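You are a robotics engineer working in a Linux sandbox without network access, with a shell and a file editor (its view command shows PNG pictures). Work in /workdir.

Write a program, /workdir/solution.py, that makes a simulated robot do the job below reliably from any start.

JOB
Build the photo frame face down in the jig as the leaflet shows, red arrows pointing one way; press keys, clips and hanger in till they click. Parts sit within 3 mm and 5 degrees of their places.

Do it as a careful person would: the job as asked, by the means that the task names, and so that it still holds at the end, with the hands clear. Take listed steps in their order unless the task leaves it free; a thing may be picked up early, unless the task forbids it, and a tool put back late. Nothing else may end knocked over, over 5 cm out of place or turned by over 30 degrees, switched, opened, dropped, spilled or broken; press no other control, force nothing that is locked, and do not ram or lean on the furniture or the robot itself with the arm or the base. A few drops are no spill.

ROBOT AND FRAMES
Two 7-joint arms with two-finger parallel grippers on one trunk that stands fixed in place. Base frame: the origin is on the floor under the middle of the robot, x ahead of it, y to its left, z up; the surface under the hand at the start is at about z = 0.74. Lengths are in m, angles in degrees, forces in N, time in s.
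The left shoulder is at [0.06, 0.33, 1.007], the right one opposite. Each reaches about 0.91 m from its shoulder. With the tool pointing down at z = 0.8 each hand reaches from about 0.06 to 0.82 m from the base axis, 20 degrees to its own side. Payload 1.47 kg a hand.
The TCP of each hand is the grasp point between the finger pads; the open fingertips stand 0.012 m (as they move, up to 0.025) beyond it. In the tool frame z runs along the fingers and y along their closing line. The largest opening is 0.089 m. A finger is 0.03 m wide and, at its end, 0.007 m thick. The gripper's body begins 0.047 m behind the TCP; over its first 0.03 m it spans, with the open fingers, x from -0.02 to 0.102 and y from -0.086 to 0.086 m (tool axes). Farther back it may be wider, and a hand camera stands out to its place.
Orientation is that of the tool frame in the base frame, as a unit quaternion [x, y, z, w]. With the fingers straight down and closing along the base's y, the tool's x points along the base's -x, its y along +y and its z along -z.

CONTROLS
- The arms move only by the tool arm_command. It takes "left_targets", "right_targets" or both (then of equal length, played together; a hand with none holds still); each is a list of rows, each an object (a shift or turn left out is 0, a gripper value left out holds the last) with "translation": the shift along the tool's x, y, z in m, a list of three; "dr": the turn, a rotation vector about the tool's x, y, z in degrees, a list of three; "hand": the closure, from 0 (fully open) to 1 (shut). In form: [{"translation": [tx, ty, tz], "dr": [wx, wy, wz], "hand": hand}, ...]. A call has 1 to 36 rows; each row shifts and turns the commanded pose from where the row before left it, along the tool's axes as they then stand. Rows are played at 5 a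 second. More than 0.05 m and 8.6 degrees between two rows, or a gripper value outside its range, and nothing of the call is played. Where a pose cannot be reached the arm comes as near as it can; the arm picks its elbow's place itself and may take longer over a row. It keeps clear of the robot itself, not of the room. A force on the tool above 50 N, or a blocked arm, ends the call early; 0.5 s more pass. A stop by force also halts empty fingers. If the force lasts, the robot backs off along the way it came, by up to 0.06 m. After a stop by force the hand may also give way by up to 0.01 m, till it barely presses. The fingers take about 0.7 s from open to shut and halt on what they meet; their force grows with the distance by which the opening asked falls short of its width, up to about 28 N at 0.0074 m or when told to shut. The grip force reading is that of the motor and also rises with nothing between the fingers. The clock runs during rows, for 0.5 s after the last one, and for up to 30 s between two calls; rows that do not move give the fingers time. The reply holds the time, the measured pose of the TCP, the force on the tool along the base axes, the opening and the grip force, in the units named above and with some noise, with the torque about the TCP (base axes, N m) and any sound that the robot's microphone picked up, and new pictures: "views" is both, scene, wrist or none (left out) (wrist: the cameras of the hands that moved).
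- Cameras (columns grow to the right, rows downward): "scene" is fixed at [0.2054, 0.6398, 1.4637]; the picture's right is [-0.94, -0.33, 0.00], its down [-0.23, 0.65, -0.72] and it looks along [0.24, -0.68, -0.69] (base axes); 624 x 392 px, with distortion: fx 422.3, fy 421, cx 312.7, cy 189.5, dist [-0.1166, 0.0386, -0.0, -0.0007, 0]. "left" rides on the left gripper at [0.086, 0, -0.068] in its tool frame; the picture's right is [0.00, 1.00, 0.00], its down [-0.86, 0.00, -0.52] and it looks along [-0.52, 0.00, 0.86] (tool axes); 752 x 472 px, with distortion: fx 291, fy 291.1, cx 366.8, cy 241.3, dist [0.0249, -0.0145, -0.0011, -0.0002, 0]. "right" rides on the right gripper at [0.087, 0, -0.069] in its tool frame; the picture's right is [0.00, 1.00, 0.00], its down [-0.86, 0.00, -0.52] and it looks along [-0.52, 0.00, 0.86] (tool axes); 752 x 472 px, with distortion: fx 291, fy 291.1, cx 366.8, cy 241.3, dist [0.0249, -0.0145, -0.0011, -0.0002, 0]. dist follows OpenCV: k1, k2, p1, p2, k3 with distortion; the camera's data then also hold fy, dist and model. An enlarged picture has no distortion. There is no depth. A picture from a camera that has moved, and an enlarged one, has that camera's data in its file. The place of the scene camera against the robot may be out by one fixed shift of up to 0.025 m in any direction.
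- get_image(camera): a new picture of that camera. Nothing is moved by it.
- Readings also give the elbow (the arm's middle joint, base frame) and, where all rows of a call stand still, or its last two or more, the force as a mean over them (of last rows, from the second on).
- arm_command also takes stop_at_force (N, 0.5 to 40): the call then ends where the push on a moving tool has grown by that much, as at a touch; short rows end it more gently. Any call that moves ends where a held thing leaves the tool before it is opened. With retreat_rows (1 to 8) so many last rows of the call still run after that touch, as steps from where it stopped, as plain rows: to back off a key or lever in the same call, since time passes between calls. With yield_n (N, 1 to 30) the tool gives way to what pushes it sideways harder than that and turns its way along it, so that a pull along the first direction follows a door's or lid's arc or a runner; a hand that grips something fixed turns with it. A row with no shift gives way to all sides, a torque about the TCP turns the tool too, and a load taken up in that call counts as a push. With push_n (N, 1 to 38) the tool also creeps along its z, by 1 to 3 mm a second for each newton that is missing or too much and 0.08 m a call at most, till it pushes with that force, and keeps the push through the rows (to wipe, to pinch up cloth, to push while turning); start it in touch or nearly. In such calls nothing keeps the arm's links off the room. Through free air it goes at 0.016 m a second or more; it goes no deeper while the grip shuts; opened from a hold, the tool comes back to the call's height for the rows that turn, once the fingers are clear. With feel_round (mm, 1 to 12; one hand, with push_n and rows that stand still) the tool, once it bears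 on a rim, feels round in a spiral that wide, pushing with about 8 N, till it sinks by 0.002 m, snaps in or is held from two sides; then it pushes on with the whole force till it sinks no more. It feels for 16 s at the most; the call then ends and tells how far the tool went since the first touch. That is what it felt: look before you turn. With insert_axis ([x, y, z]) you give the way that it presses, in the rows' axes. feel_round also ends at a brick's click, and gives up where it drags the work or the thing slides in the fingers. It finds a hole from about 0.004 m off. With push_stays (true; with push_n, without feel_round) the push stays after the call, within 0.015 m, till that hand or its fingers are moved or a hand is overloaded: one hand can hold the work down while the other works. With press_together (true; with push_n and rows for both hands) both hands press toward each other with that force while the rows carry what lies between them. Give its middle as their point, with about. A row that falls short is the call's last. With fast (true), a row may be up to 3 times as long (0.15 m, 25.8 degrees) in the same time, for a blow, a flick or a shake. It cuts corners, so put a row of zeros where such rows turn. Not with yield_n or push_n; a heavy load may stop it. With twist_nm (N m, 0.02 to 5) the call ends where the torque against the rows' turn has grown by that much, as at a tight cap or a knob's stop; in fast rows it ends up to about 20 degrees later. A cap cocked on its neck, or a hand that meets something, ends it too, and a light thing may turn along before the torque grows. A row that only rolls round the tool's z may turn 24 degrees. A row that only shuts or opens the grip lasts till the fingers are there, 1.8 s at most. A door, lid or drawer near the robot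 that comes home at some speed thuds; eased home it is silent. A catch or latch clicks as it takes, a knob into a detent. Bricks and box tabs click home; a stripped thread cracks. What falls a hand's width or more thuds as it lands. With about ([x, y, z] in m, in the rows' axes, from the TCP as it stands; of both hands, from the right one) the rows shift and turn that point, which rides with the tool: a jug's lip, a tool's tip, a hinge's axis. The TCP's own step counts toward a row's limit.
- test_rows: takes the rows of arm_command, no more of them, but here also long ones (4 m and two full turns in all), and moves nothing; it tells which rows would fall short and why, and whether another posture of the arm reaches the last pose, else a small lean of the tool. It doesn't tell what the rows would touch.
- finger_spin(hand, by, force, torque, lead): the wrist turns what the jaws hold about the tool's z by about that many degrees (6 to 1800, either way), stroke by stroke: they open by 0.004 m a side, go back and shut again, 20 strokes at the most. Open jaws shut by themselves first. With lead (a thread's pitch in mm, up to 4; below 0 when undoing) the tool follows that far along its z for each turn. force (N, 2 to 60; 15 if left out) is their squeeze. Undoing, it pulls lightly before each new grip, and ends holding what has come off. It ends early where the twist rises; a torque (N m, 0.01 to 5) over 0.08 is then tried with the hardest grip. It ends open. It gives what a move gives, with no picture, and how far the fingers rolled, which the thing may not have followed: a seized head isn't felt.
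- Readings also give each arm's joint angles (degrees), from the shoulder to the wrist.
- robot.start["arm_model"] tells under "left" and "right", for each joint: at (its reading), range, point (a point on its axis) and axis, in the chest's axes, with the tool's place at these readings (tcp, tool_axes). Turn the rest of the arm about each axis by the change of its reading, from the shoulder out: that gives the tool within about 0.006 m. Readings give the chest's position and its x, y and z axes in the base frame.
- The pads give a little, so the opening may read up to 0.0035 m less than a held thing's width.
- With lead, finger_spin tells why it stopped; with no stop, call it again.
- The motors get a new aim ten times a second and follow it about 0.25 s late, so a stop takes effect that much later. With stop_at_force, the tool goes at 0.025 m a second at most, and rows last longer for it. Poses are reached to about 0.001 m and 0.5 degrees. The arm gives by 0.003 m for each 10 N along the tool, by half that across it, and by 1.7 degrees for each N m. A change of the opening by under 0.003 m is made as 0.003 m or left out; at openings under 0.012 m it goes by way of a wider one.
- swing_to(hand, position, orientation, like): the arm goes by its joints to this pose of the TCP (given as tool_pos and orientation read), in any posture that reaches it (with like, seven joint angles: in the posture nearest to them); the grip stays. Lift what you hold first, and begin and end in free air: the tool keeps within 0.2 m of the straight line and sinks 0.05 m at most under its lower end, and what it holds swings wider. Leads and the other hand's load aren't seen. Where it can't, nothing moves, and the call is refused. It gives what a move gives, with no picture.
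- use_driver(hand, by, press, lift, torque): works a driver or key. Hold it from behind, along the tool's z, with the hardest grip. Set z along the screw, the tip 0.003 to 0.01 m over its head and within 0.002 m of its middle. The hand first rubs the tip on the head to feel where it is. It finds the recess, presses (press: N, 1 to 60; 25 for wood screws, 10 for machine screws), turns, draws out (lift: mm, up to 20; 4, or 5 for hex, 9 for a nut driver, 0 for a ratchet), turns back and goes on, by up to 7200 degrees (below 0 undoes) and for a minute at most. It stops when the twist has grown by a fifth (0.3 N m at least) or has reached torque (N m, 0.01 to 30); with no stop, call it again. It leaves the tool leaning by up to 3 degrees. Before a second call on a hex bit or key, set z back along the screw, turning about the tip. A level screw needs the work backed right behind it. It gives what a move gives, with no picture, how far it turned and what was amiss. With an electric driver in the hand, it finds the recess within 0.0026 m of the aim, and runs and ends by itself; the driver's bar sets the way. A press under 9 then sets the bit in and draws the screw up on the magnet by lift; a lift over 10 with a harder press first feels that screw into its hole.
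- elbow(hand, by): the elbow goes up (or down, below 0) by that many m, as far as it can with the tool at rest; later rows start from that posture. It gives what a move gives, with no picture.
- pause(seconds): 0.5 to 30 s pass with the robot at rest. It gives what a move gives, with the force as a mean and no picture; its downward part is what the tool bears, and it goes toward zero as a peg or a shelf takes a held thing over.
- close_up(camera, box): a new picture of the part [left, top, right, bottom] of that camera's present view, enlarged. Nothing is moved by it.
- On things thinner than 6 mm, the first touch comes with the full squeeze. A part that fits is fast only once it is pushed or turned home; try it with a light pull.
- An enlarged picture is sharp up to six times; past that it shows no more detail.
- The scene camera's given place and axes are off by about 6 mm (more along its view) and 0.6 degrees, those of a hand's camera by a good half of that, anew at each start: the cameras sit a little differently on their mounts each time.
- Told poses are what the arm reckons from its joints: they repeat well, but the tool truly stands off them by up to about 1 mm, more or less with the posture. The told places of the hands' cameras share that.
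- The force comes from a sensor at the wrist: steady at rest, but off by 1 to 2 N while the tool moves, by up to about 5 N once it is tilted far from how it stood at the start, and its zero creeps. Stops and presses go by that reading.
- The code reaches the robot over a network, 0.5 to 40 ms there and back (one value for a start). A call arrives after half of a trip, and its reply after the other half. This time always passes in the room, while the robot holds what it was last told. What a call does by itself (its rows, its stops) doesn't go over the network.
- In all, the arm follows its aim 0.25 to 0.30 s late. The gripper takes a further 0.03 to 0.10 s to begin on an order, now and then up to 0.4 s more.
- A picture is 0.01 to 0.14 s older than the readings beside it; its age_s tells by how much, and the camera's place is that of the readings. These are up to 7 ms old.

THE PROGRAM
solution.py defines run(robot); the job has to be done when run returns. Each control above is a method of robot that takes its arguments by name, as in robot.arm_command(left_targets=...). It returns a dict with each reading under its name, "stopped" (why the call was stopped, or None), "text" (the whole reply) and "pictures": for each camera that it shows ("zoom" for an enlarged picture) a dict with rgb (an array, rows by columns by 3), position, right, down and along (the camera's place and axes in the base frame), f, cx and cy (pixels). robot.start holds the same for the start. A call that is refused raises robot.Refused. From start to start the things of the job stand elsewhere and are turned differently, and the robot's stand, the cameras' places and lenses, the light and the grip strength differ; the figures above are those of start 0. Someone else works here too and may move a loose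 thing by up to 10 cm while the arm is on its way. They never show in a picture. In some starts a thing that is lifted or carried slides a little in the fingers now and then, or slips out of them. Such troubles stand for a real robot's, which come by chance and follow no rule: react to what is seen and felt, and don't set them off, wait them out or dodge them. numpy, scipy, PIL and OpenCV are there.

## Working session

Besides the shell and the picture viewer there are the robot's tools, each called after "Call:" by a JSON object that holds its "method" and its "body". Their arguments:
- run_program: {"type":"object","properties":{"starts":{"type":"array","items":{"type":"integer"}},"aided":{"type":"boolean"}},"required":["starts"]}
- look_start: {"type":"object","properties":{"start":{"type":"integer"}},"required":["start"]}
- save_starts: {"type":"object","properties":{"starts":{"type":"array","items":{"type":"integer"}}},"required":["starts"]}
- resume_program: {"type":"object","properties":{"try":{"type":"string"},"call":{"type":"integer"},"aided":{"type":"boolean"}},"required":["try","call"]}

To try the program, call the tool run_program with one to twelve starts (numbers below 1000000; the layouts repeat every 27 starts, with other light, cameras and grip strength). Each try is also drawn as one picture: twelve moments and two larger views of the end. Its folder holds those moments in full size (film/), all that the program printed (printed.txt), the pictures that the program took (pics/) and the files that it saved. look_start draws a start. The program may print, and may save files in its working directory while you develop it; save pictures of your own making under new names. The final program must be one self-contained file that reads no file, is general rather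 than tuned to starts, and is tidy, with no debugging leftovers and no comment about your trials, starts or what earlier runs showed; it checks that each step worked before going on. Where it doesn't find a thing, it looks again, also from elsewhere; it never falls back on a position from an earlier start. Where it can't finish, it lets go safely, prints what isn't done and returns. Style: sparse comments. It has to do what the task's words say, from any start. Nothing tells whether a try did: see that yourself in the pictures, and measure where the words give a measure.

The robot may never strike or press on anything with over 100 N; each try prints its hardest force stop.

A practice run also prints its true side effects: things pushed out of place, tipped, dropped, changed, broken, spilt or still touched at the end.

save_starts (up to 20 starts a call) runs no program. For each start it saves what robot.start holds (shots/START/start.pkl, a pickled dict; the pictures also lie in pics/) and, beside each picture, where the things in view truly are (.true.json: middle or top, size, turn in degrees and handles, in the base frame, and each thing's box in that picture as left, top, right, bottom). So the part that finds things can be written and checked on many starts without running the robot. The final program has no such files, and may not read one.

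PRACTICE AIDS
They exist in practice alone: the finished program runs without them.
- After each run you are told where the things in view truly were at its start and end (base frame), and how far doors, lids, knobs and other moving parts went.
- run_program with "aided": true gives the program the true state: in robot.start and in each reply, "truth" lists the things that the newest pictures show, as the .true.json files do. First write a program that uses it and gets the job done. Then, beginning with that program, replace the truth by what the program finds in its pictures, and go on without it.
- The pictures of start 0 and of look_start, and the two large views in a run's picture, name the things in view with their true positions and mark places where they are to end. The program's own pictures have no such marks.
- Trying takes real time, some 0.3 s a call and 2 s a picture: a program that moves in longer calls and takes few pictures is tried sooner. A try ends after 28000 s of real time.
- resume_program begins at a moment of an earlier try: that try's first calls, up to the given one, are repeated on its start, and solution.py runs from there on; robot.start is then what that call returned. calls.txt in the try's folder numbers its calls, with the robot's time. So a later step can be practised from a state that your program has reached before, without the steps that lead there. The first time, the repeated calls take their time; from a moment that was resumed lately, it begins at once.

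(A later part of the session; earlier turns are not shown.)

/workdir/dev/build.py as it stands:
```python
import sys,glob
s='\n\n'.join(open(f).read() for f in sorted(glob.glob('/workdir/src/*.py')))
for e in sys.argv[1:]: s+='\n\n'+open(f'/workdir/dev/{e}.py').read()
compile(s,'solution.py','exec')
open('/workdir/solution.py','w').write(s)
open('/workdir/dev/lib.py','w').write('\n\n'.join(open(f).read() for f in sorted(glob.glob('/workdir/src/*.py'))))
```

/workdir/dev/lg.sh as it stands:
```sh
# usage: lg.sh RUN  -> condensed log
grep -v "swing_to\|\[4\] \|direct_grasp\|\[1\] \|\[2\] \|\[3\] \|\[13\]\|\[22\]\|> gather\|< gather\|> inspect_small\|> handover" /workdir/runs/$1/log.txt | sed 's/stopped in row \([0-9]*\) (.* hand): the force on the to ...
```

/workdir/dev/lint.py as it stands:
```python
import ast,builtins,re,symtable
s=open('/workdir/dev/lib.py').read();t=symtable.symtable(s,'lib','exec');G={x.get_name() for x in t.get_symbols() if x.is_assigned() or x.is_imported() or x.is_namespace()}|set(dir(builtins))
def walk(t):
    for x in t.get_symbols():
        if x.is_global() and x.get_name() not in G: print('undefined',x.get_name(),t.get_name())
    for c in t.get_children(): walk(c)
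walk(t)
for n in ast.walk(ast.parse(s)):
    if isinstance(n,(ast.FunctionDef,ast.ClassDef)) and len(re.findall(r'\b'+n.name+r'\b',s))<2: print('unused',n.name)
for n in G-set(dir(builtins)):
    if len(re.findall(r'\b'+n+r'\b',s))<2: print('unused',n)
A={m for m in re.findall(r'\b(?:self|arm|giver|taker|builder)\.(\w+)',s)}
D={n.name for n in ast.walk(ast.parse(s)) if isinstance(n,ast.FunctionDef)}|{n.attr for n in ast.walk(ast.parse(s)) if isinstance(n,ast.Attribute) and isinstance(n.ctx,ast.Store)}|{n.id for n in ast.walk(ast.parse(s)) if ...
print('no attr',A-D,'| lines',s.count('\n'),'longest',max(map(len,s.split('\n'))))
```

Call:
{"method": "run_program", "body": {"starts": [330,331,332,333,334,335,336,337,338,339,340,341]}}

```text
start 330: the program ran to its end; ended at 1879 s after 1057 calls; force stops 0; side effects: none; picture: runs/060_start330/film.png
truly, at the start (base frame, m): short frame rail middle [0.455, 0.105, 0.759], turned 0.0 degrees; long frame rail middle [0.455, 0.033, 0.759], turned 0.0 degrees; short frame rail middle [0.455, 0.177, 0.759], turned 0.0 degrees; long frame rail middle [0.444, 0.278, 0.759], turned 173.0 degrees; small glass pane middle [0.53, -0.347, 0.775], turned 0.0 degrees; mounted photo middle [0.4, -0.347, 0.775], turned 0.0 degrees; photo back middle [0.47, -0.502, 0.776], turned -90.0 degrees; bow tie key middle [0.35, 0.116, 0.755], turned 180.0 degrees; back clip middle [0.248, -0.511, 0.745], turned -169.0 degrees; back clip middle [0.559, -0.461, 0.754], turned -63.0 degrees; bow tie key middle [0.266, -0.069, 0.755], turned 144.0 degrees; back clip middle [0.231, -0.3, 0.745], turned 128.0 degrees; bow tie key middle [0.253, 0.113, 0.746], turned 31.0 degrees; back clip middle [0.275, -0.458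, 0.754], turned 24.0 degrees; toothed brass hanger middle [0.336, -0.493, 0.754], turned -70.0 degrees; joining jig middle [0.445, -0.132, 0.76], turned -90.0 degrees
truly, at the end (base frame, m): short frame rail middle [0.535, -0.131, 0.768], turned -90.0 degrees; long frame rail middle [0.446, -0.195, 0.768], turned 180.0 degrees; short frame rail middle [0.357, -0.131, 0.768], turned 90.0 degrees; long frame rail middle [0.446, -0.067, 0.768], turned 0.0 degrees; small glass pane middle [0.446, -0.132, 0.771], turned -90.0 degrees; mounted photo middle [0.445, -0.131, 0.773], turned -90.0 degrees; photo back middle [0.447, -0.13, 0.776], turned -90.0 degrees; bow tie key middle [0.538, -0.064, 0.772], turned -179.0 degrees; back clip middle [0.367, -0.131, 0.78], turned 90.0 degrees; bow tie key middle [0.354, -0.198, 0.772], turned -1.0 degrees; back clip middle [0.446, -0.077, 0.78], turned 0.0 degrees; bow tie key middle [0.538, -0.198, 0.772], turned -89.0 degrees; back clip middle [0.446, -0.185, 0.78], turned 180.0 degrees; bow tie key middle [0.354, -0.064, 0.772], turned 89.0 degrees; back clip middle [0.525, -0.131, 0.78], turned -90.0 degrees; toothed brass hanger middle [0.497, -0.13, 0.779], turned 90.0 degrees
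Looking again: the fingers did not close on the long rail.
The frame is built.
calls 1057 pics 143 t 1879 cpu 117 real 2437

start 331: the program ran to its end; ended at 2138 s after 1206 calls; force stops 0; side effects: none; picture: runs/060_start331/film.png
truly, at the start (base frame, m): short frame rail middle [0.655, 0.255, 0.759], turned 0.0 degrees; long frame rail middle [0.606, 0.186, 0.759], turned 1.0 degrees; short frame rail middle [0.676, 0.325, 0.759], turned 9.0 degrees; long frame rail middle [0.655, 0.399, 0.759], turned 0.0 degrees; small glass pane middle [0.73, -0.197, 0.775], turned 0.0 degrees; mounted photo middle [0.6, -0.197, 0.775], turned 0.0 degrees; photo back middle [0.67, -0.352, 0.776], turned -90.0 degrees; bow tie key middle [0.472, 0.358, 0.755], turned 13.0 degrees; back clip middle [0.762, -0.316, 0.754], turned 54.0 degrees; bow tie key middle [0.569, 0.462, 0.745], turned -178.0 degrees; back clip middle [0.664, -0.105, 0.754], turned 76.0 degrees; bow tie key middle [0.472, 0.166, 0.755], turned -19.0 degrees; back clip middle [0.56, -0.312, 0.754], turned 57.0 degrees; bow tie key middle [0.542, 0.318, 0.755], turned 138.0 degrees; back clip middle [0.433, -0.409, 0.745], turned 173.0 degrees; toothed brass hanger middle [0.487, -0.417, 0.752], turned 87.0 degrees
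truly, at the end (base frame, m): short frame rail middle [0.735, 0.017, 0.768], turned -90.0 degrees; long frame rail middle [0.646, -0.047, 0.768], turned 180.0 degrees; short frame rail middle [0.557, 0.018, 0.768], turned 90.0 degrees; long frame rail middle [0.646, 0.082, 0.768], turned 0.0 degrees; small glass pane middle [0.646, 0.018, 0.771], turned 90.0 degrees; mounted photo middle [0.646, 0.016, 0.773], turned -90.0 degrees; photo back middle [0.645, 0.016, 0.776], turned -90.0 degrees; bow tie key middle [0.554, -0.05, 0.772], turned 0.0 degrees; back clip middle [0.725, 0.017, 0.78], turned -90.0 degrees; bow tie key middle [0.554, 0.085, 0.772], turned 91.0 degrees; back clip middle [0.646, -0.037, 0.78], turned -180.0 degrees; bow tie key middle [0.738, -0.05, 0.772], turned -90.0 degrees; back clip middle [0.646, 0.072, 0.78], turned 0.0 degrees; bow tie key middle [0.738, 0.085, 0.772], turned -180.0 degrees; back clip middle [0.567, 0.018, 0.78], turned 90.0 degrees; toothed brass hanger middle [0.695, 0.017, 0.779], turned 90.0 degrees
Looking again: the key was the wrong way up.
The frame is built.
calls 1201 pics 172 t 2138 cpu 158 real 2788

start 332: the program ran to its end; ended at 2076 s after 1202 calls; force stops 0; side effects: none; picture: runs/060_start332/film.png
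truly, at the start (base frame, m): short frame rail middle [0.455, 0.105, 0.759], turned 0.0 degrees; long frame rail middle [0.352, 0.038, 0.759], turned 176.0 degrees; short frame rail middle [0.339, 0.172, 0.759], turned 5.0 degrees; long frame rail middle [0.455, 0.249, 0.759], turned 0.0 degrees; small glass pane middle [0.53, -0.347, 0.775], turned 0.0 degrees; mounted photo middle [0.4, -0.347, 0.775], turned 0.0 degrees; photo back middle [0.47, -0.502, 0.776], turned -90.0 degrees; back clip middle [0.285, -0.067, 0.754], turned -15.0 degrees; bow tie key middle [0.495, 0.31, 0.746], turned 57.0 degrees; back clip middle [0.235, -0.52, 0.745], turned 104.0 degrees; bow tie key middle [0.338, 0.112, 0.755], turned -28.0 degrees; back clip middle [0.247, -0.369, 0.748], turned 156.0 degrees; bow tie key middle [0.503, 0.206, 0.755], turned -88.0 degrees; back clip middle [0.272, -0.159, 0.754], turned 28.0 degrees; toothed brass hanger middle [0.413, -0.577, 0.744], turned 180.0 degrees; joining jig middle [0.445, -0.132, 0.76], turned -90.0 degrees
truly, at the end (base frame, m): short frame rail middle [0.533, -0.132, 0.768], turned -90.0 degrees; long frame rail middle [0.445, -0.196, 0.768], turned -180.0 degrees; short frame rail middle [0.355, -0.132, 0.768], turned 90.0 degrees; long frame rail middle [0.444, -0.068, 0.768], turned 0.0 degrees; small glass pane middle [0.444, -0.133, 0.771], turned -90.0 degrees; mounted photo middle [0.444, -0.131, 0.773], turned -90.0 degrees; photo back middle [0.444, -0.132, 0.776], turned -90.0 degrees; bow tie key middle [0.353, -0.199, 0.772], turned 0.0 degrees; back clip middle [0.444, -0.078, 0.78], turned 0.0 degrees; bow tie key middle [0.352, -0.065, 0.772], turned 90.0 degrees; back clip middle [0.365, -0.132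, 0.78], turned 90.0 degrees; bow tie key middle [0.537, -0.199, 0.772], turned -90.0 degrees; back clip middle [0.445, -0.186, 0.78], turned -180.0 degrees; bow tie key middle [0.536, -0.064, 0.772], turned -179.0 degrees; back clip middle [0.523, -0.132, 0.78], turned -90.0 degrees; toothed brass hanger middle [0.494, -0.133, 0.779], turned 90.0 degrees
Looking again: the key was the wrong way up.
The frame is built.
calls 1202 pics 158 t 2076 cpu 88 real 2653

start 333: the program ran to its end; ended at 2144 s after 1201 calls; force stops 0; side effects: none; picture: runs/060_start333/film.png
truly, at the start (base frame, m): short frame rail middle [0.605, 0.155, 0.759], turned 0.0 degrees; long frame rail middle [0.605, 0.083, 0.759], turned 0.0 degrees; short frame rail middle [0.605, 0.227, 0.759], turned 0.0 degrees; long frame rail middle [0.651, 0.299, 0.759], turned 13.0 degrees; small glass pane middle [0.68, -0.297, 0.775], turned 0.0 degrees; mounted photo middle [0.55, -0.297, 0.775], turned 0.0 degrees; photo back middle [0.62, -0.452, 0.776], turned -90.0 degrees; bow tie key middle [0.455, 0.33, 0.755], turned 96.0 degrees; back clip middle [0.551, -0.21, 0.754], turned -120.0 degrees; bow tie key middle [0.401, 0.006, 0.745], turned 103.0 degrees; back clip middle [0.522, -0.495, 0.754], turned -82.0 degrees; bow tie key middle [0.403, 0.134, 0.746], turned 41.0 degrees; back clip middle [0.463, -0.522, 0.745], turned 84.0 degrees; bow tie key middle [0.402, 0.314, 0.746], turned 136.0 degrees; back clip middle [0.395, -0.442, 0.745], turned 116.0 degrees; toothed brass hanger middle [0.439, -0.527, 0.75], turned -76.0 degrees
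truly, at the end (base frame, m): short frame rail middle [0.684, -0.081, 0.768], turned -90.0 degrees; long frame rail middle [0.595, -0.145, 0.768], turned -180.0 degrees; short frame rail middle [0.506, -0.081, 0.768], turned 90.0 degrees; long frame rail middle [0.595, -0.017, 0.768], turned 0.0 degrees; small glass pane middle [0.594, -0.08, 0.771], turned 90.0 degrees; mounted photo middle [0.596, -0.081, 0.773], turned -90.0 degrees; photo back middle [0.596, -0.081, 0.776], turned -90.0 degrees; bow tie key middle [0.687, -0.148, 0.772], turned 88.0 degrees; back clip middle [0.595, -0.135, 0.78], turned -180.0 degrees; bow tie key middle [0.687, -0.014, 0.772], turned -180.0 degrees; back clip middle [0.674, -0.081, 0.78], turned -90.0 degrees; bow tie key middle [0.503, -0.148, 0.772], turned 0.0 degrees; back clip middle [0.516, -0.081, 0.78], turned 90.0 degrees; bow tie key middle [0.503, -0.014, 0.772], turned 90.0 degrees; back clip middle [0.595, -0.027, 0.78], turned 0.0 degrees; toothed brass hanger middle [0.646, -0.081, 0.779], turned -90.0 degrees
Looking again: the key was the wrong way up.
Looking again: the clip is not where it was.
The frame is built.
calls 1198 pics 173 t 2144 cpu 136 real 2748

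start 334: the program ran to its end; ended at 1875 s after 1114 calls; force stops 0; side effects: none; picture: runs/060_start334/film.png
truly, at the start (base frame, m): short frame rail middle [0.505, 0.155, 0.759], turned 0.0 degrees; long frame rail middle [0.505, 0.083, 0.759], turned 0.0 degrees; short frame rail middle [0.463, 0.234, 0.759], turned -178.0 degrees; long frame rail middle [0.571, 0.311, 0.759], turned 4.0 degrees; small glass pane middle [0.58, -0.297, 0.775], turned 0.0 degrees; mounted photo middle [0.45, -0.297, 0.775], turned 0.0 degrees; photo back middle [0.52, -0.452, 0.776], turned -90.0 degrees; bow tie key middle [0.425, 0.364, 0.748], turned 173.0 degrees; back clip middle [0.303, 0.04, 0.745], turned -154.0 degrees; bow tie key middle [0.609, 0.216, 0.755], turned 42.0 degrees; back clip middle [0.295, -0.362, 0.748], turned 118.0 degrees; bow tie key middle [0.299, 0.342, 0.746], turned 2.0 degrees; back clip middle [0.328, -0.183, 0.754], turned 1.0 degrees; bow tie key middle [0.415, 0.308, 0.755], turned -132.0 degrees; back clip middle [0.418, -0.466, 0.754], turned -136.0 degrees; toothed brass hanger middle [0.418, -0.53, 0.745], turned -14.0 degrees
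truly, at the end (base frame, m): short frame rail middle [0.585, -0.082, 0.768], turned -90.0 degrees; long frame rail middle [0.496, -0.147, 0.768], turned -180.0 degrees; short frame rail middle [0.407, -0.083, 0.768], turned 90.0 degrees; long frame rail middle [0.496, -0.018, 0.768], turned 0.0 degrees; small glass pane middle [0.497, -0.083, 0.771], turned 90.0 degrees; mounted photo middle [0.496, -0.082, 0.773], turned -90.0 degrees; photo back middle [0.497, -0.083, 0.776], turned -90.0 degrees; bow tie key middle [0.403, -0.016, 0.772], turned 88.0 degrees; back clip middle [0.496, -0.028, 0.78], turned 0.0 degrees; bow tie key middle [0.588, -0.149, 0.772], turned 91.0 degrees; back clip middle [0.496, -0.137, 0.78], turned -180.0 degrees; bow tie key middle [0.404, -0.15, 0.772], turned 1.0 degrees; back clip middle [0.575, -0.082, 0.78], turned -90.0 degrees; bow tie key middle [0.588, -0.015, 0.772], turned 180.0 degrees; back clip middle [0.417, -0.083, 0.78], turned 89.0 degrees; toothed brass hanger middle [0.547, -0.083, 0.779], turned 90.0 degrees
The frame is built.
calls 1114 pics 154 t 1875 cpu 67 real 2454

start 335: the program ran to its end; ended at 2082 s after 1172 calls; force stops 0; side effects: none; picture: runs/060_start335/film.png
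truly, at the start (base frame, m): short frame rail middle [0.505, 0.205, 0.759], turned 0.0 degrees; long frame rail middle [0.505, 0.133, 0.759], turned 0.0 degrees; short frame rail middle [0.505, 0.277, 0.759], turned 0.0 degrees; long frame rail middle [0.505, 0.349, 0.759], turned 0.0 degrees; small glass pane middle [0.58, -0.247, 0.775], turned 0.0 degrees; mounted photo middle [0.45, -0.247, 0.775], turned 0.0 degrees; photo back middle [0.52, -0.402, 0.776], turned -90.0 degrees; bow tie key middle [0.499, 0.412, 0.746], turned 76.0 degrees; back clip middle [0.304, -0.379, 0.745], turned -162.0 degrees; bow tie key middle [0.395, 0.262, 0.755], turned -167.0 degrees; back clip middle [0.287, -0.213, 0.745], turned 72.0 degrees; bow tie key middle [0.316, -0.017, 0.755], turned 48.0 degrees; back clip middle [0.409, -0.363, 0.754], turned 94.0 degrees; bow tie key middle [0.337, 0.337, 0.755], turned -83.0 degrees; back clip middle [0.567, -0.492, 0.745], turned 56.0 degrees; toothed brass hanger middle [0.465, -0.479, 0.745], turned 13.0 degrees
truly, at the end (base frame, m): short frame rail middle [0.585, -0.032, 0.768], turned -90.0 degrees; long frame rail middle [0.496, -0.096, 0.768], turned 180.0 degrees; short frame rail middle [0.407, -0.032, 0.768], turned 90.0 degrees; long frame rail middle [0.496, 0.032, 0.768], turned 0.0 degrees; small glass pane middle [0.496, -0.032, 0.771], turned 90.0 degrees; mounted photo middle [0.497, -0.033, 0.773], turned -90.0 degrees; photo back middle [0.496, -0.033, 0.776], turned -90.0 degrees; bow tie key middle [0.404, 0.035, 0.772], turned 89.0 degrees; back clip middle [0.575, -0.032, 0.78], turned -90.0 degrees; bow tie key middle [0.588, 0.035, 0.772], turned -180.0 degrees; back clip middle [0.496, -0.086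, 0.78], turned 180.0 degrees; bow tie key middle [0.588, -0.099, 0.772], turned 90.0 degrees; back clip middle [0.496, 0.022, 0.78], turned -1.0 degrees; back clip middle [0.417, -0.032, 0.78], turned 90.0 degrees; toothed brass hanger middle [0.546, -0.033, 0.779], turned 90.0 degrees; keepsake button middle [0.333, 0.488, 0.75], turned -90.0 degrees
The frame is built.
calls 1172 pics 176 t 2082 cpu 200 real 2774

start 336: the program ran to its end; ended at 2018 s after 1129 calls; force stops 0; side effects: none; picture: runs/060_start336/film.png
truly, at the start (base frame, m): short frame rail middle [0.505, 0.205, 0.759], turned 0.0 degrees; long frame rail middle [0.505, 0.133, 0.759], turned 0.0 degrees; short frame rail middle [0.505, 0.277, 0.759], turned 0.0 degrees; long frame rail middle [0.531, 0.383, 0.759], turned -22.0 degrees; small glass pane middle [0.58, -0.247, 0.775], turned 0.0 degrees; mounted photo middle [0.45, -0.247, 0.775], turned 0.0 degrees; photo back middle [0.52, -0.402, 0.776], turned -90.0 degrees; bow tie key middle [0.306, 0.144, 0.746], turned -43.0 degrees; back clip middle [0.398, -0.192, 0.754], turned -10.0 degrees; bow tie key middle [0.322, 0.043, 0.755], turned 44.0 degrees; back clip middle [0.308, -0.448, 0.745], turned -33.0 degrees; bow tie key middle [0.366, 0.304, 0.755], turned 63.0 degrees; back clip middle [0.41, -0.384, 0.754], turned 170.0 degrees; bow tie key middle [0.362, 0.175, 0.755], turned 122.0 degrees; back clip middle [0.321, -0.177, 0.754], turned -10.0 degrees; toothed brass hanger middle [0.652, -0.303, 0.749], turned 47.0 degrees
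truly, at the end (base frame, m): short frame rail middle [0.585, -0.032, 0.768], turned -90.0 degrees; long frame rail middle [0.495, -0.096, 0.768], turned 180.0 degrees; short frame rail middle [0.406, -0.032, 0.768], turned 90.0 degrees; long frame rail middle [0.496, 0.032, 0.768], turned 0.0 degrees; small glass pane middle [0.496, -0.032, 0.771], turned 90.0 degrees; mounted photo middle [0.496, -0.032, 0.773], turned -90.0 degrees; photo back middle [0.496, -0.033, 0.776], turned -90.0 degrees; bow tie key middle [0.404, 0.035, 0.772], turned -91.0 degrees; back clip middle [0.496, 0.022, 0.78], turned 0.0 degrees; bow tie key middle [0.588, -0.099, 0.772], turned 89.0 degrees; back clip middle [0.416, -0.032, 0.78], turned 90.0 degrees; bow tie key middle [0.403, -0.099, 0.772], turned 180.0 degrees; back clip middle [0.575, -0.032, 0.78], turned -90.0 degrees; bow tie key middle [0.588, 0.035, 0.772], turned -1.0 degrees; back clip middle [0.495, -0.086, 0.78], turned 180.0 degrees; toothed brass hanger middle [0.546, -0.033, 0.779], turned 89.0 degrees
The frame is built.
calls 1129 pics 173 t 2018 cpu 192 real 2649

start 337: the program ran to its end; ended at 2526 s after 1446 calls; force stops 0; side effects: none; picture: runs/060_start337/film.png
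truly, at the start (base frame, m): short frame rail middle [0.655, 0.255, 0.759], turned 0.0 degrees; long frame rail middle [0.655, 0.183, 0.759], turned 0.0 degrees; short frame rail middle [0.655, 0.327, 0.759], turned 0.0 degrees; long frame rail middle [0.655, 0.399, 0.759], turned 0.0 degrees; small glass pane middle [0.73, -0.197, 0.775], turned 0.0 degrees; mounted photo middle [0.6, -0.197, 0.775], turned 0.0 degrees; photo back middle [0.67, -0.352, 0.776], turned -90.0 degrees; bow tie key middle [0.495, 0.174, 0.755], turned -165.0 degrees; back clip middle [0.444, -0.108, 0.745], turned 151.0 degrees; bow tie key middle [0.457, 0.367, 0.746], turned 147.0 degrees; back clip middle [0.581, -0.351, 0.754], turned 122.0 degrees; bow tie key middle [0.467, 0.447, 0.755], turned -71.0 degrees; back clip middle [0.576, -0.3, 0.754], turned -83.0 degrees; bow tie key middle [0.595, 0.445, 0.755], turned 17.0 degrees; back clip middle [0.441, -0.304, 0.748], turned -123.0 degrees; toothed brass hanger middle [0.56, -0.403, 0.754], turned -22.0 degrees
truly, at the end (base frame, m): short frame rail middle [0.734, 0.018, 0.768], turned -90.0 degrees; long frame rail middle [0.645, -0.047, 0.768], turned -180.0 degrees; short frame rail middle [0.555, 0.018, 0.768], turned 90.0 degrees; long frame rail middle [0.644, 0.082, 0.768], turned 0.0 degrees; small glass pane middle [0.645, 0.018, 0.771], turned 90.0 degrees; mounted photo middle [0.645, 0.017, 0.773], turned -90.0 degrees; photo back middle [0.645, 0.016, 0.776], turned -90.0 degrees; bow tie key middle [0.737, -0.049, 0.772], turned -90.0 degrees; back clip middle [0.645, 0.072, 0.78], turned 1.0 degrees; bow tie key middle [0.552, 0.085, 0.772], turned 90.0 degrees; back clip middle [0.565, 0.018, 0.78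], turned 90.0 degrees; bow tie key middle [0.736, 0.085, 0.772], turned -179.0 degrees; back clip middle [0.724, 0.018, 0.78], turned -90.0 degrees; bow tie key middle [0.553, -0.05, 0.772], turned -1.0 degrees; back clip middle [0.645, -0.037, 0.78], turned -180.0 degrees; toothed brass hanger middle [0.695, 0.016, 0.779], turned -90.0 degrees
Looking again: the short rail slipped out.
Looking again: the short rail slipped out.
Looking again: the key was the wrong way up.
Looking again: the key was the wrong way up.
Looking again: the fingers did not close on the key.
The frame is built.
calls 1444 pics 200 t 2526 cpu 126 real 3275

start 338: the program ran to its end; ended at 2149 s after 1295 calls; force stops 0; side effects: none; picture: runs/060_start338/film.png
truly, at the start (base frame, m): short frame rail middle [0.555, 0.205, 0.759], turned 0.0 degrees; long frame rail middle [0.494, 0.102, 0.759], turned 176.0 degrees; short frame rail middle [0.555, 0.277, 0.759], turned 0.0 degrees; long frame rail middle [0.555, 0.349, 0.759], turned 0.0 degrees; small glass pane middle [0.63, -0.247, 0.775], turned 0.0 degrees; mounted photo middle [0.5, -0.247, 0.775], turned 0.0 degrees; photo back middle [0.57, -0.402, 0.776], turned -90.0 degrees; bow tie key middle [0.414, 0.19, 0.755], turned 28.0 degrees; back clip middle [0.559, -0.154, 0.754], turned 107.0 degrees; bow tie key middle [0.66, 0.253, 0.755], turned 96.0 degrees; back clip middle [0.439, -0.35, 0.754], turned 153.0 degrees; bow tie key middle [0.506, 0.421, 0.746], turned -9.0 degrees; back clip middle [0.362, -0.488, 0.745], turned -122.0 degrees; bow tie key middle [0.387, 0.412, 0.745], turned -14.0 degrees; back clip middle [0.438, -0.414, 0.754], turned 86.0 degrees; toothed brass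 hanger middle [0.357, -0.16, 0.75], turned -168.0 degrees
truly, at the end (base frame, m): short frame rail middle [0.635, -0.031, 0.768], turned -90.0 degrees; long frame rail middle [0.546, -0.095, 0.768], turned -180.0 degrees; short frame rail middle [0.457, -0.031, 0.768], turned 90.0 degrees; long frame rail middle [0.546, 0.033, 0.768], turned 0.0 degrees; small glass pane middle [0.546, -0.031, 0.771], turned 90.0 degrees; mounted photo middle [0.546, -0.031, 0.773], turned -90.0 degrees; photo back middle [0.547, -0.031, 0.776], turned -90.0 degrees; bow tie key middle [0.638, 0.036, 0.772], turned 1.0 degrees; back clip middle [0.546, -0.085, 0.78], turned 180.0 degrees; bow tie key middle [0.638, -0.098, 0.772], turned 90.0 degrees; back clip middle [0.546, 0.023, 0.78], turned 0.0 degrees; bow tie key middle [0.453, 0.036, 0.772], turned 90.0 degrees; back clip middle [0.467, -0.031, 0.78], turned 90.0 degrees; bow tie key middle [0.454, -0.098, 0.772], turned 3.0 degrees; back clip middle [0.625, -0.031, 0.78], turned -90.0 degrees; toothed brass hanger middle [0.597, -0.031, 0.779], turned -90.0 degrees
Looking again: the key was the wrong way up.
Looking again: the key was the wrong way up.
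The frame is built.
calls 1295 pics 174 t 2149 cpu 79 real 2911

start 339: the program ran to its end; ended at 2469 s after 1379 calls; force stops 0; side effects: none; picture: runs/060_start339/film.png
truly, at the start (base frame, m): short frame rail middle [0.455, 0.205, 0.759], turned 0.0 degrees; long frame rail middle [0.436, 0.141, 0.759], turned 9.0 degrees; short frame rail middle [0.455, 0.277, 0.759], turned 0.0 degrees; long frame rail middle [0.374, 0.381, 0.759], turned -7.0 degrees; small glass pane middle [0.53, -0.247, 0.775], turned 0.0 degrees; mounted photo middle [0.4, -0.247, 0.775], turned 0.0 degrees; photo back middle [0.47, -0.402, 0.776], turned -90.0 degrees; bow tie key middle [0.343, 0.262, 0.755], turned 85.0 degrees; back clip middle [0.258, -0.059, 0.745], turned -140.0 degrees; bow tie key middle [0.254, 0.169, 0.745], turned 167.0 degrees; back clip middle [0.484, -0.338, 0.754], turned 174.0 degrees; bow tie key middle [0.249, 0.103, 0.748], turned -102.0 degrees; back clip middle [0.464, -0.237, 0.754], turned 46.0 degrees; bow tie key middle [0.287, -0.006, 0.755], turned 175.0 degrees; back clip middle [0.425, -0.157, 0.754], turned -63.0 degrees; toothed brass hanger middle [0.339, -0.343, 0.754], turned 93.0 degrees
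truly, at the end (base frame, m): short frame rail middle [0.534, -0.032, 0.768], turned -90.0 degrees; long frame rail middle [0.445, -0.097, 0.768], turned 180.0 degrees; short frame rail middle [0.356, -0.032, 0.768], turned 90.0 degrees; long frame rail middle [0.445, 0.032, 0.768], turned 0.0 degrees; small glass pane middle [0.445, -0.033, 0.771], turned 90.0 degrees; mounted photo middle [0.445, -0.032, 0.773], turned -90.0 degrees; photo back middle [0.444, -0.031, 0.776], turned -90.0 degrees; bow tie key middle [0.537, 0.035, 0.772], turned 180.0 degrees; back clip middle [0.524, -0.032, 0.78], turned -90.0 degrees; bow tie key middle [0.353, 0.035, 0.772], turned -90.0 degrees; back clip middle [0.366, -0.032, 0.78], turned 91.0 degrees; bow tie key middle [0.353, -0.099, 0.772], turned 180.0 degrees; back clip middle [0.445, -0.087, 0.78], turned 180.0 degrees; bow tie key middle [0.537, -0.099, 0.772], turned -90.0 degrees; back clip middle [0.445, 0.022, 0.78], turned 0.0 degrees; toothed brass hanger middle [0.494, -0.031, 0.779], turned 90.0 degrees
Looking again: the short rail is not where it was.
Looking again: the key was the wrong way up.
Looking again: the clip slipped out.
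The frame is built.
calls 1379 pics 197 t 2469 cpu 152 real 3075

start 340: the program ran to its end; ended at 1899 s after 1078 calls; force stops 0; side effects: none; picture: runs/060_start340/film.png
truly, at the start (base frame, m): short frame rail middle [0.605, 0.205, 0.759], turned 0.0 degrees; long frame rail middle [0.605, 0.133, 0.759], turned 0.0 degrees; short frame rail middle [0.605, 0.277, 0.759], turned 0.0 degrees; long frame rail middle [0.657, 0.407, 0.759], turned -142.0 degrees; small glass pane middle [0.68, -0.247, 0.775], turned 0.0 degrees; mounted photo middle [0.55, -0.247, 0.775], turned 0.0 degrees; photo back middle [0.62, -0.402, 0.776], turned -90.0 degrees; bow tie key middle [0.496, 0.383, 0.755], turned 102.0 degrees; back clip middle [0.42, -0.203, 0.754], turned -2.0 degrees; bow tie key middle [0.452, 0.349, 0.755], turned -176.0 degrees; back clip middle [0.42, -0.345, 0.754], turned 5.0 degrees; bow tie key middle [0.452, 0.103, 0.755], turned -134.0 degrees; back clip middle [0.781, -0.323, 0.745], turned 89.0 degrees; bow tie key middle [0.534, 0.091, 0.755], turned -2.0 degrees; back clip middle [0.762, -0.188, 0.745], turned -97.0 degrees; toothed brass hanger middle [0.465, -0.152, 0.753], turned -29.0 degrees
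truly, at the end (base frame, m): short frame rail middle [0.685, -0.032, 0.768], turned -90.0 degrees; long frame rail middle [0.595, -0.096, 0.768], turned -180.0 degrees; short frame rail middle [0.506, -0.032, 0.768], turned 90.0 degrees; long frame rail middle [0.595, 0.032, 0.768], turned 0.0 degrees; small glass pane middle [0.597, -0.032, 0.771], turned 90.0 degrees; mounted photo middle [0.596, -0.033, 0.773], turned -90.0 degrees; photo back middle [0.597, -0.032, 0.776], turned -90.0 degrees; bow tie key middle [0.503, 0.035, 0.772], turned -90.0 degrees; back clip middle [0.595, 0.022, 0.78], turned 0.0 degrees; bow tie key middle [0.503, -0.099, 0.772], turned 179.0 degrees; back clip middle [0.516, -0.032, 0.78], turned 90.0 degrees; bow tie key middle [0.687, 0.035, 0.772], turned -179.0 degrees; back clip middle [0.675, -0.032, 0.78], turned -90.0 degrees; bow tie key middle [0.688, -0.099, 0.772], turned 90.0 degrees; back clip middle [0.595, -0.086, 0.78], turned -180.0 degrees; toothed brass hanger middle [0.647, -0.032, 0.779], turned -89.0 degrees
Looking again: the short rail is not where it was.
The frame is built.
calls 1076 pics 157 t 1899 cpu 141 real 2552

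start 341: the program ran to its end; ended at 2329 s after 1290 calls; force stops 0; side effects: none; picture: runs/060_start341/film.png
truly, at the start (base frame, m): short frame rail middle [0.455, 0.205, 0.759], turned 0.0 degrees; long frame rail middle [0.479, 0.144, 0.759], turned 1.0 degrees; short frame rail middle [0.503, 0.283, 0.759], turned -8.0 degrees; long frame rail middle [0.458, 0.384, 0.759], turned 161.0 degrees; small glass pane middle [0.53, -0.247, 0.775], turned 0.0 degrees; mounted photo middle [0.4, -0.247, 0.775], turned 0.0 degrees; photo back middle [0.47, -0.402, 0.776], turned -90.0 degrees; bow tie key middle [0.298, 0.379, 0.755], turned -48.0 degrees; back clip middle [0.287, -0.026, 0.754], turned -7.0 degrees; bow tie key middle [0.275, 0.181, 0.755], turned 151.0 degrees; back clip middle [0.238, 0.098, 0.745], turned -9.0 degrees; bow tie key middle [0.319, 0.175, 0.755], turned -110.0 degrees; back clip middle [0.327, -0.376, 0.754], turned -136.0 degrees; bow tie key middle [0.25, -0.074, 0.748], turned 80.0 degrees; back clip middle [0.237, -0.112, 0.745], turned 135.0 degrees; toothed brass hanger middle [0.272, -0.436, 0.752], turned -127.0 degrees
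truly, at the end (base frame, m): short frame rail middle [0.535, -0.032, 0.768], turned -90.0 degrees; long frame rail middle [0.446, -0.096, 0.768], turned -180.0 degrees; short frame rail middle [0.356, -0.033, 0.768], turned 90.0 degrees; long frame rail middle [0.445, 0.032, 0.768], turned 0.0 degrees; small glass pane middle [0.446, -0.033, 0.771], turned 90.0 degrees; mounted photo middle [0.445, -0.032, 0.773], turned -90.0 degrees; photo back middle [0.445, -0.032, 0.776], turned -90.0 degrees; back clip middle [0.446, -0.086, 0.78], turned -180.0 degrees; bow tie key middle [0.537, 0.035, 0.772], turned 0.0 degrees; back clip middle [0.445, 0.022, 0.78], turned 0.0 degrees; bow tie key middle [0.538, -0.099, 0.772], turned 90.0 degrees; back clip middle [0.366, -0.033, 0.78], turned 90.0 degrees; bow tie key middle [0.353, 0.034, 0.772], turned 90.0 degrees; back clip middle [0.525, -0.032, 0.78], turned -90.0 degrees; toothed brass hanger middle [0.495, -0.032, 0.779], turned 89.0 degrees; keepsake button middle [0.283, 0.488, 0.75], turned -90.0 degrees
Looking again: the short rail does not go in.
Looking again: the short rail does not go in.
Looking again: right arm cannot reach [ 0.27 -0.43  0.83].
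The frame is built.
calls 1290 pics 190 t 2329 cpu 120 real 3014
```

```bash
cd /workdir; for s in 330 331 332 333 334 335 336 337 338 339 340 341; do grep -H -A7 "> hand_over.*w\(15.8\|9.7\).*w\(15.8\|9.7\)" runs/060_start$s/log.txt | grep -v swing | sed 's/runs\/060_start//; s/\/log.txt//; s/  */ /g' | grep "hand_over\|3.5\]\|shut\|!!!\|heard" | cut -c1-150; done | head -120; for s in 330 337; do echo == $s; bash dev/lg.sh 060_start$s | grep -B7 -A2 "did not close" | cut -c1-170; done
```

```text
331:> hand_over #427 <G left w15.8 1.09 z[ 0. -1. 0.] in[17. 0. 20.77]> <G right w15.8 1.39 z[ 0. 0. -1.] in[ 6. 0. 26.34]> T[605. 15. 845.]
331- # 437 r [3.5] [606.6 -0. 867.6] [-0.4, 0.0, 0.6] 0.0208 
331- shut 0.016 [-1.2 -0.2 0.4]
331:> hand_over #524 <G left w9.7 1.79 z[0. 0. 1.] in[ 5. 0. 24.97]> <G right w15.8 1.39 z[ 0. 0. -1.] in[ 6. 0. 26.34]> T[606. 19. 923.]
331- # 538 r [3.5] [608.9 -5.5 931.6] [-0.9, 0.5, 0.7] 0.0212 
331- shut 0.016 [-2. 0.4 0.4]
332:> hand_over #385 <G left w15.8 0.12 z[ 0. -0.99 -0.17] in[-19. 0. 19.85]> <G right w15.8 1.50 z[ 0. 0. -1.] in[ 6. 0. 26.34]> T[ 480. -126. 844.]
332- # 400 r [3.5] [ 479.6 -147.7 861.1] [-0.8, -1.4, -0.3] 0.0206 
332- shut 0.0161 [-1.9 -0.8 0. ]
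332:> hand_over #507 <G right w9.7 1.78 z[-0. 0. 1.] in[ 5. 0. 24.96]> <G left w15.8 1.41 z[ 0. 0. -1.] in[ 6. 0. 26.34]> T[ 480. -133. 922.]
332- # 518 l [3.5] [ 479.3 -107.5 928.4] [0.9, -0.2, 0.8] 0.0206 
332- shut 0.0161 [ 1. -0.6 0.8]
333:> hand_over #346 <G right w15.8 1.52 z[ 0. -1. 0.07] in[16. 0. 20.84]> <G left w15.8 0.60 z[ 0. 0.17 -0.98] in[ 7. 0. 27.99]> T[555. -81. 844.]
333- # 360 l [3.5] [553.4 -62.3 869.1] [-0.7, -0.4, 0.9] 0.0218 
333- shut 0.016 [-2.2 -0.2 0.9]
333:> hand_over #445 <G left w9.7 1.79 z[0. 0. 1.] in[ 5. 0. 24.99]> <G right w15.8 1.27 z[ 0. 0. -1.] in[ 6. 0. 26.34]> T[556. -80. 923.]
333- # 457 r [3.5] [ 555.7 -107. 927.4] [-0.7, 0.4, -0.4] 0.0218 
333- shut 0.016 [-0.1 -0.3 -0.4]
337:> hand_over #567 <G left w9.7 1.87 z[0. 0. 1.] in[ 5. 0. 22.56]> <G right w15.8 -0.25 z[ 0. 0.5 -0.87] in[17. 0. 26.4]> T[607. 24. 867.]
337- # 578 r [3.5] [606.9 -3.6 858.3] [0.9, 0.7, 1.0] 0.0213 
337- shut 0.016 [1. 0.6 1. ]
337:> hand_over #698 <G left w9.7 1.87 z[0.01 0. 1. ] in[ 5. 0. 22.54]> <G right w15.8 -0.75 z[ 0. 0.5 -0.87] in[17. 0. 26.4]> T[606. 24. 867.]
337- # 713 r [3.5] [606.8 -5.6 855.2] [1.1, 0.4, 0.9] 0.0209 
337- shut 0.0 [ 2.7 -1.4 0.8]
337-!!! Looking again: the fingers did not close on the key.
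337:> hand_over #806 <G left w9.7 1.79 z[-0. 0. 1.] in[ 5. 0. 24.99]> <G right w15.8 1.43 z[ 0. 0. -1.] in[ 6. 0. 26.34]> T[607. 20. 923.]
337- # 820 r [3.5] [604.2 -6.3 930.7] [1.0, 0.3, 0.9] 0.0209 
337- shut 0.016 [1.6 0. 0.9]
338:> hand_over #381 <G left w15.8 1.17 z[0. 1. 0.01] in[17. 0. 20.79]> <G right w15.8 1.48 z[ 0. 0. -1.] in[ 6. 0. 26.34]> T[505. -35. 844.]
338- # 395 r [3.5] [506.1 -49.7 867.7] [2.9, -0.8, 1.0] 0.0207 
338- shut 0.016 [ 3.3 -0.9 -0.2]
338:> hand_over #511 <G left w9.7 1.82 z[0. 0. 1.] in[ 5. 0. 24.99]> <G right w15.8 1.28 z[ 0. 0. -1.] in[ 6. 0. 26.34]> T[505. -30. 922.]
338- # 526 r [3.5] [504.1 -57.3 931.2] [3.8, -1.2, 2.1] 0.0216 
338- shut 0.016 [ 2.8 -1.4 1.9]
338:> hand_over #697 <G left w9.7 1.82 z[-0. 0. 1.] in[ 5. 0. 24.98]> <G right w15.8 1.44 z[ 0. 0. -1.] in[ 6. 0. 26.34]> T[505. -30. 922.]
338- # 708 r [3.5] [506.5 -55.4 929.6] [3.6, -1.3, 2.2] 0.0207 
338- shut 0.016 [ 4.7 -0.7 2.4]
339:> hand_over #558 <G left w9.7 1.82 z[0.01 0. 1. ] in[ 5. 0. 24.94]> <G right w15.8 1.52 z[ 0. 0. -1.] in[ 6. 0. 26.34]> T[480. -31. 923.]
339- # 572 r [3.5] [479.1 -56.3 930.1] [1.9, 0.6, 0.4] 0.0216 
339- shut 0.0158 [1.8 1. 0.7]
339:> hand_over #658 <G left w15.8 1.24 z[ 0. 1. -0.05] in[17. 0. 20.47]> <G right w15.8 1.47 z[ 0. 0. -1.] in[ 6. 0. 26.34]> T[480. -35. 844.]
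339- # 670 r [3.5] [481.9 -47.2 868.8] [2.1, 0.9, -0.4] 0.0212 
339- shut 0.0158 [ 2.8 1.2 -0.3]
== 330
 wiggle [-0.1 -0.1 -2.5] [-0.1 -0.5 -1.4]
 # 160 l [6] [446.8 -199.2 796.5] [0.1, -0.4, 0.2] 0.0299 STOP11
< put_rail True 0.4s
> pick #163 <long rail [-1. 410. 10.] up [0. -0.01 1. ] > <G left w30.0 1.82 z[0. 0. -1.] in[0. -3. 38.67]>
 fit9 long rail [v39 v40] 0.99 [-0.36 0.25 0.35] [-0.1 -0.13 -0.05] 
 # 175 l [3.5] [443.1 274.7 787.6] [-0.2, -0.4, -0.3] 0.036 
 shut 0.0 [-0.2 -0.4 -0.1]
!!! Looking again: the fingers did not close on the long rail.
> inspect_fallen #181 [-1. 410. 10.] long rail
< inspect_fallen None 45.4s
== 337
 shut 0.0099 [0.2 -0.3 0.1]
 # 697 l [12] [508. 195.2 786.3] [0.2, -0.3, -0.1] 0.0099 
> hand_over #698 <G left w9.7 1.87 z[0.01 0. 1. ] in[5. 0. 22.54]> <G right w15.8 -0.75 z[0. 0.5 -0.87] in[17. 0. 26.4]> T[606. 24. 867.]
 fit101 key [v131 v132] 0.58 [-1.48 0.43 -0.31] [0.1 0.09 0.25] 
 # 713 r [3.5] [606.8 -5.6 855.2] [1.1, 0.4, 0.9] 0.0209 
 # 716 r [] [608.2 -7. 855. ] [1.2, -0.7, 0.9] 0.0 stopped in row 4 (right hand): the held thing left the tool
 shut 0.0 [2.7 -1.4 0.8]
!!! Looking again: the fingers did not close on the key.
> set_down #721 left
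 # 726 l [2.5] [515.8 193.5 776.8] [0.2, -0.5, -0.1] 0.0099 STOP18
```

```bash
cd /workdir && bash dev/lg.sh 060_start341 | grep -B9 -A3 "does not go in\|cannot reach" | cut -c1-170; sed -n 2183,2210p solution.py
```

```text
 fit43 short rail [v66] 0.94 [-0.05 -0.03 0.17] [-0.08 0.5 -0. ] 
 # 314 l [5] [352. -31.8 816.6] [-0.3, 0.4, 0.4] 0.03 STOP9
 wiggle [1. -0.5 0.2] [0.1 -0.2 1.1]
 # 317 l [6] [353. -32.6 816.4] [-0.5, 0.3, 0.8] 0.03 STOP4
 wiggle [0.5 -0.5 0. ] [-0.4 0.5 1.5]
 # 320 l [6] [353.3 -33.3 816.2] [-0.6, 0.3, 1.9] 0.03 STOP5
 wiggle [0.6 0. -0.1] [0. 0.3 1.6]
 # 323 l [6] [353.7 -33.4 815.8] [-0.4, 0.2, 0.9] 0.03 STOP4
< put_rail False 0.4s
!!! Looking again: the short rail does not go in.
> set_down #325 left
 # 328 l [2.5] [401.2 111.6 788.6] [0.3, 0.4, 0.7] 0.03 STOP18
> locate #331
--
 fit70 short rail [v83] 0.96 [0.09 -0.1 -0.15] [-0.19 0.88 0.03] 
 # 418 l [5] [352.7 -32.4 816.1] [0.1, 0.2, 0.7] 0.03 STOP9
 wiggle [0.9 -1. -0.1] [-0.1 0.5 0.8]
 # 421 l [6] [353.6 -34. 815.5] [-0.6, -0.1, 0.5] 0.03 STOP5
 wiggle [-0.1 0.4 0.5] [0.2 0. 1.3]
 # 424 l [6] [353.6 -33.9 815.7] [0.4, 0.1, 1.1] 0.03 STOP5
 wiggle [0.1 -0.6 -3.5] [-0.3 0. -0.5]
 # 426 l [6] [354.5 -32.9 805.8] [0.6, 0.5, 0.3] 0.03 STOP10
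< put_rail False 0.3s
!!! Looking again: the short rail does not go in.
> set_down #428 left
 # 431 l [2.5] [400.5 111.3 787.4] [0.2, 0.2, 0.5] 0.03 STOP18
> locate #434
--
> put_small #1196 left T[-86. -0. 30.]
 fit254 marks [v173 v174] 1.00 [-0.68 -0.36 -0.7 ] [-0.05 -0. 0.02] 
 fit261 clip [v175] 0.86 [-0.03 0. -0.09] [0.02 0.91 -0.08] 
 pecks clip left 1 [-0. 0.1 1.1]
 # 1212 l [30] [356.6 -32.7 804.4] [-2.2, 4.9, 33.6] 0.0048 heard: snap
 push True [-2.2, 4.9, 33.6] [-0.2 -0.2 -1.2] [1.7 0.1 1. ]
< put_small True 0.5s
 < inspect_small <hanger [-176. -404. 4.] up [0.13 -0.07 0.99] > 1.8s
> pick #1231 <hanger [-176. -404. 4.] up [-0.13 0.07 0.99] > <G right w8.0 1.11 z[0.17 0. -0.98] in[5.66 0. 28.11]>
!!! Looking again: right arm cannot reach [0.27 -0.43 0.83].
< inspect_small <hanger [-176. -405. 3.] up [0.12 -0.08 0.99] > 11.2s
> pick #1242 <hanger [-176. -405. 3.] up [-0.12 0.08 0.99] > <G right w24.0 1.02 z[0. -0.17 -0.98] in[8.66 0. 27.29]>
 fit262 hanger [v183 v184] 0.85 [-0.43 0.73 -0.59] [-2. -1.36 -0.95] 
    def put_rail(self, arm, place):
        """Come down a little outside the mitres of the neighbours, then between the jig's corners."""
        T = self.sight_place(arm, place, JIG_EDGES, 0.04, 0.4)
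        outward = (self.J @ place)[:3, 1]
        above = shifted(T, EZ * 0.024 + outward * 0.002)
        arm.follow([above], step=0.012)
        arm.settle(above)
        for way in (-EZ * 0.011, -EZ * 0.002 - outward * 0.0021, -EZ * 0.016):
            if arm.touch(way, 5):
                break
        for radius in (0.0012, 0.0018, 0.0024):
            if 0.002 < arm.T[2, 3] - T[2, 3] < 0.022:
                arm.ease()
                arm.wiggle(radius)
                arm.touch(raised(T, -0.005)[:3, 3] - arm.aim[:3, 3], 6)
        arm.ease()
        arm.check_hold()
        seated = arm.T[2, 3] - T[2, 3] < 0.0025
        if seated:
            self.pending = lambda: True
            self.let_go(arm)
        else:
            arm.withdraw(EZ * 0.02)
        self.rise(arm)
        return seated

    # ---- keys, clips and hanger
```

```bash
cd /workdir && python3 dev/build.py && python3 dev/lint.py; cp solution.py final_candidate_2.py; md5sum solution.py; grep -n "open(\|pickle\|import " solution.py; grep -n "#" solution.py | cut -c1-150
```

```text
unused run
unused run
no attr set() | lines 2677 longest 120
826fac54209d8824ae14cef8981b555f  solution.py
2:import copy
3:import functools
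4:import itertools
6:import cv2
7:import numpy as np
8:from scipy.spatial import ConvexHull
9:from scipy.spatial.distance import cdist
10:from scipy.spatial.transform import Rotation
28:# ---------------------------------------------------------------- geometry
120:# ---------------------------------------------------------------- pictures and model fitting
386:# ---------------------------------------------------------------- gripper and obstacles
526:# ---------------------------------------------------------------- one arm
597:    # ---- kinematics
713:    # ---- motion
796:        # Under load the arm gives away from its shoulder; the slanted aim makes up for that.
866:    # ---- its camera
948:# ---------------------------------------------------------------- the kit (sizes in mm)
1078:# Places in the jig's frame (on the mat under its middle, x along its arrow), in the leaflet's order.
1108:# ---------------------------------------------------------------- ways to hold a part
1202:# ---------------------------------------------------------------- finding things in pictures
1462:# ---------------------------------------------------------------- the bench, and looking at it
1510:                # An arm that is folded up close to the trunk has to reach out first.
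1557:    # ---- the jig
1627:    # ---- views
1671:    # ---- finding parts
1795:# ---------------------------------------------------------------- taking, passing and putting down
2024:    # ---- choosing how to take a part
2044:        # A key is so low that both hands grip it firmly only if their fingertips come close.
2085:# ---------------------------------------------------------------- building the frame
2181:    # ---- rails
2209:    # ---- keys, clips and hanger
2245:            # The hole lies where the camera's line of sight meets the height that was felt.
2265:            # Only a key's lower end slips readily into the slot.
2372:    # ---- glass, photo and back
2514:    # ---- the leaflet's steps
2576:            # A fallen rail comes first, as it may lie on the others; of small parts the tumbled come last.
```

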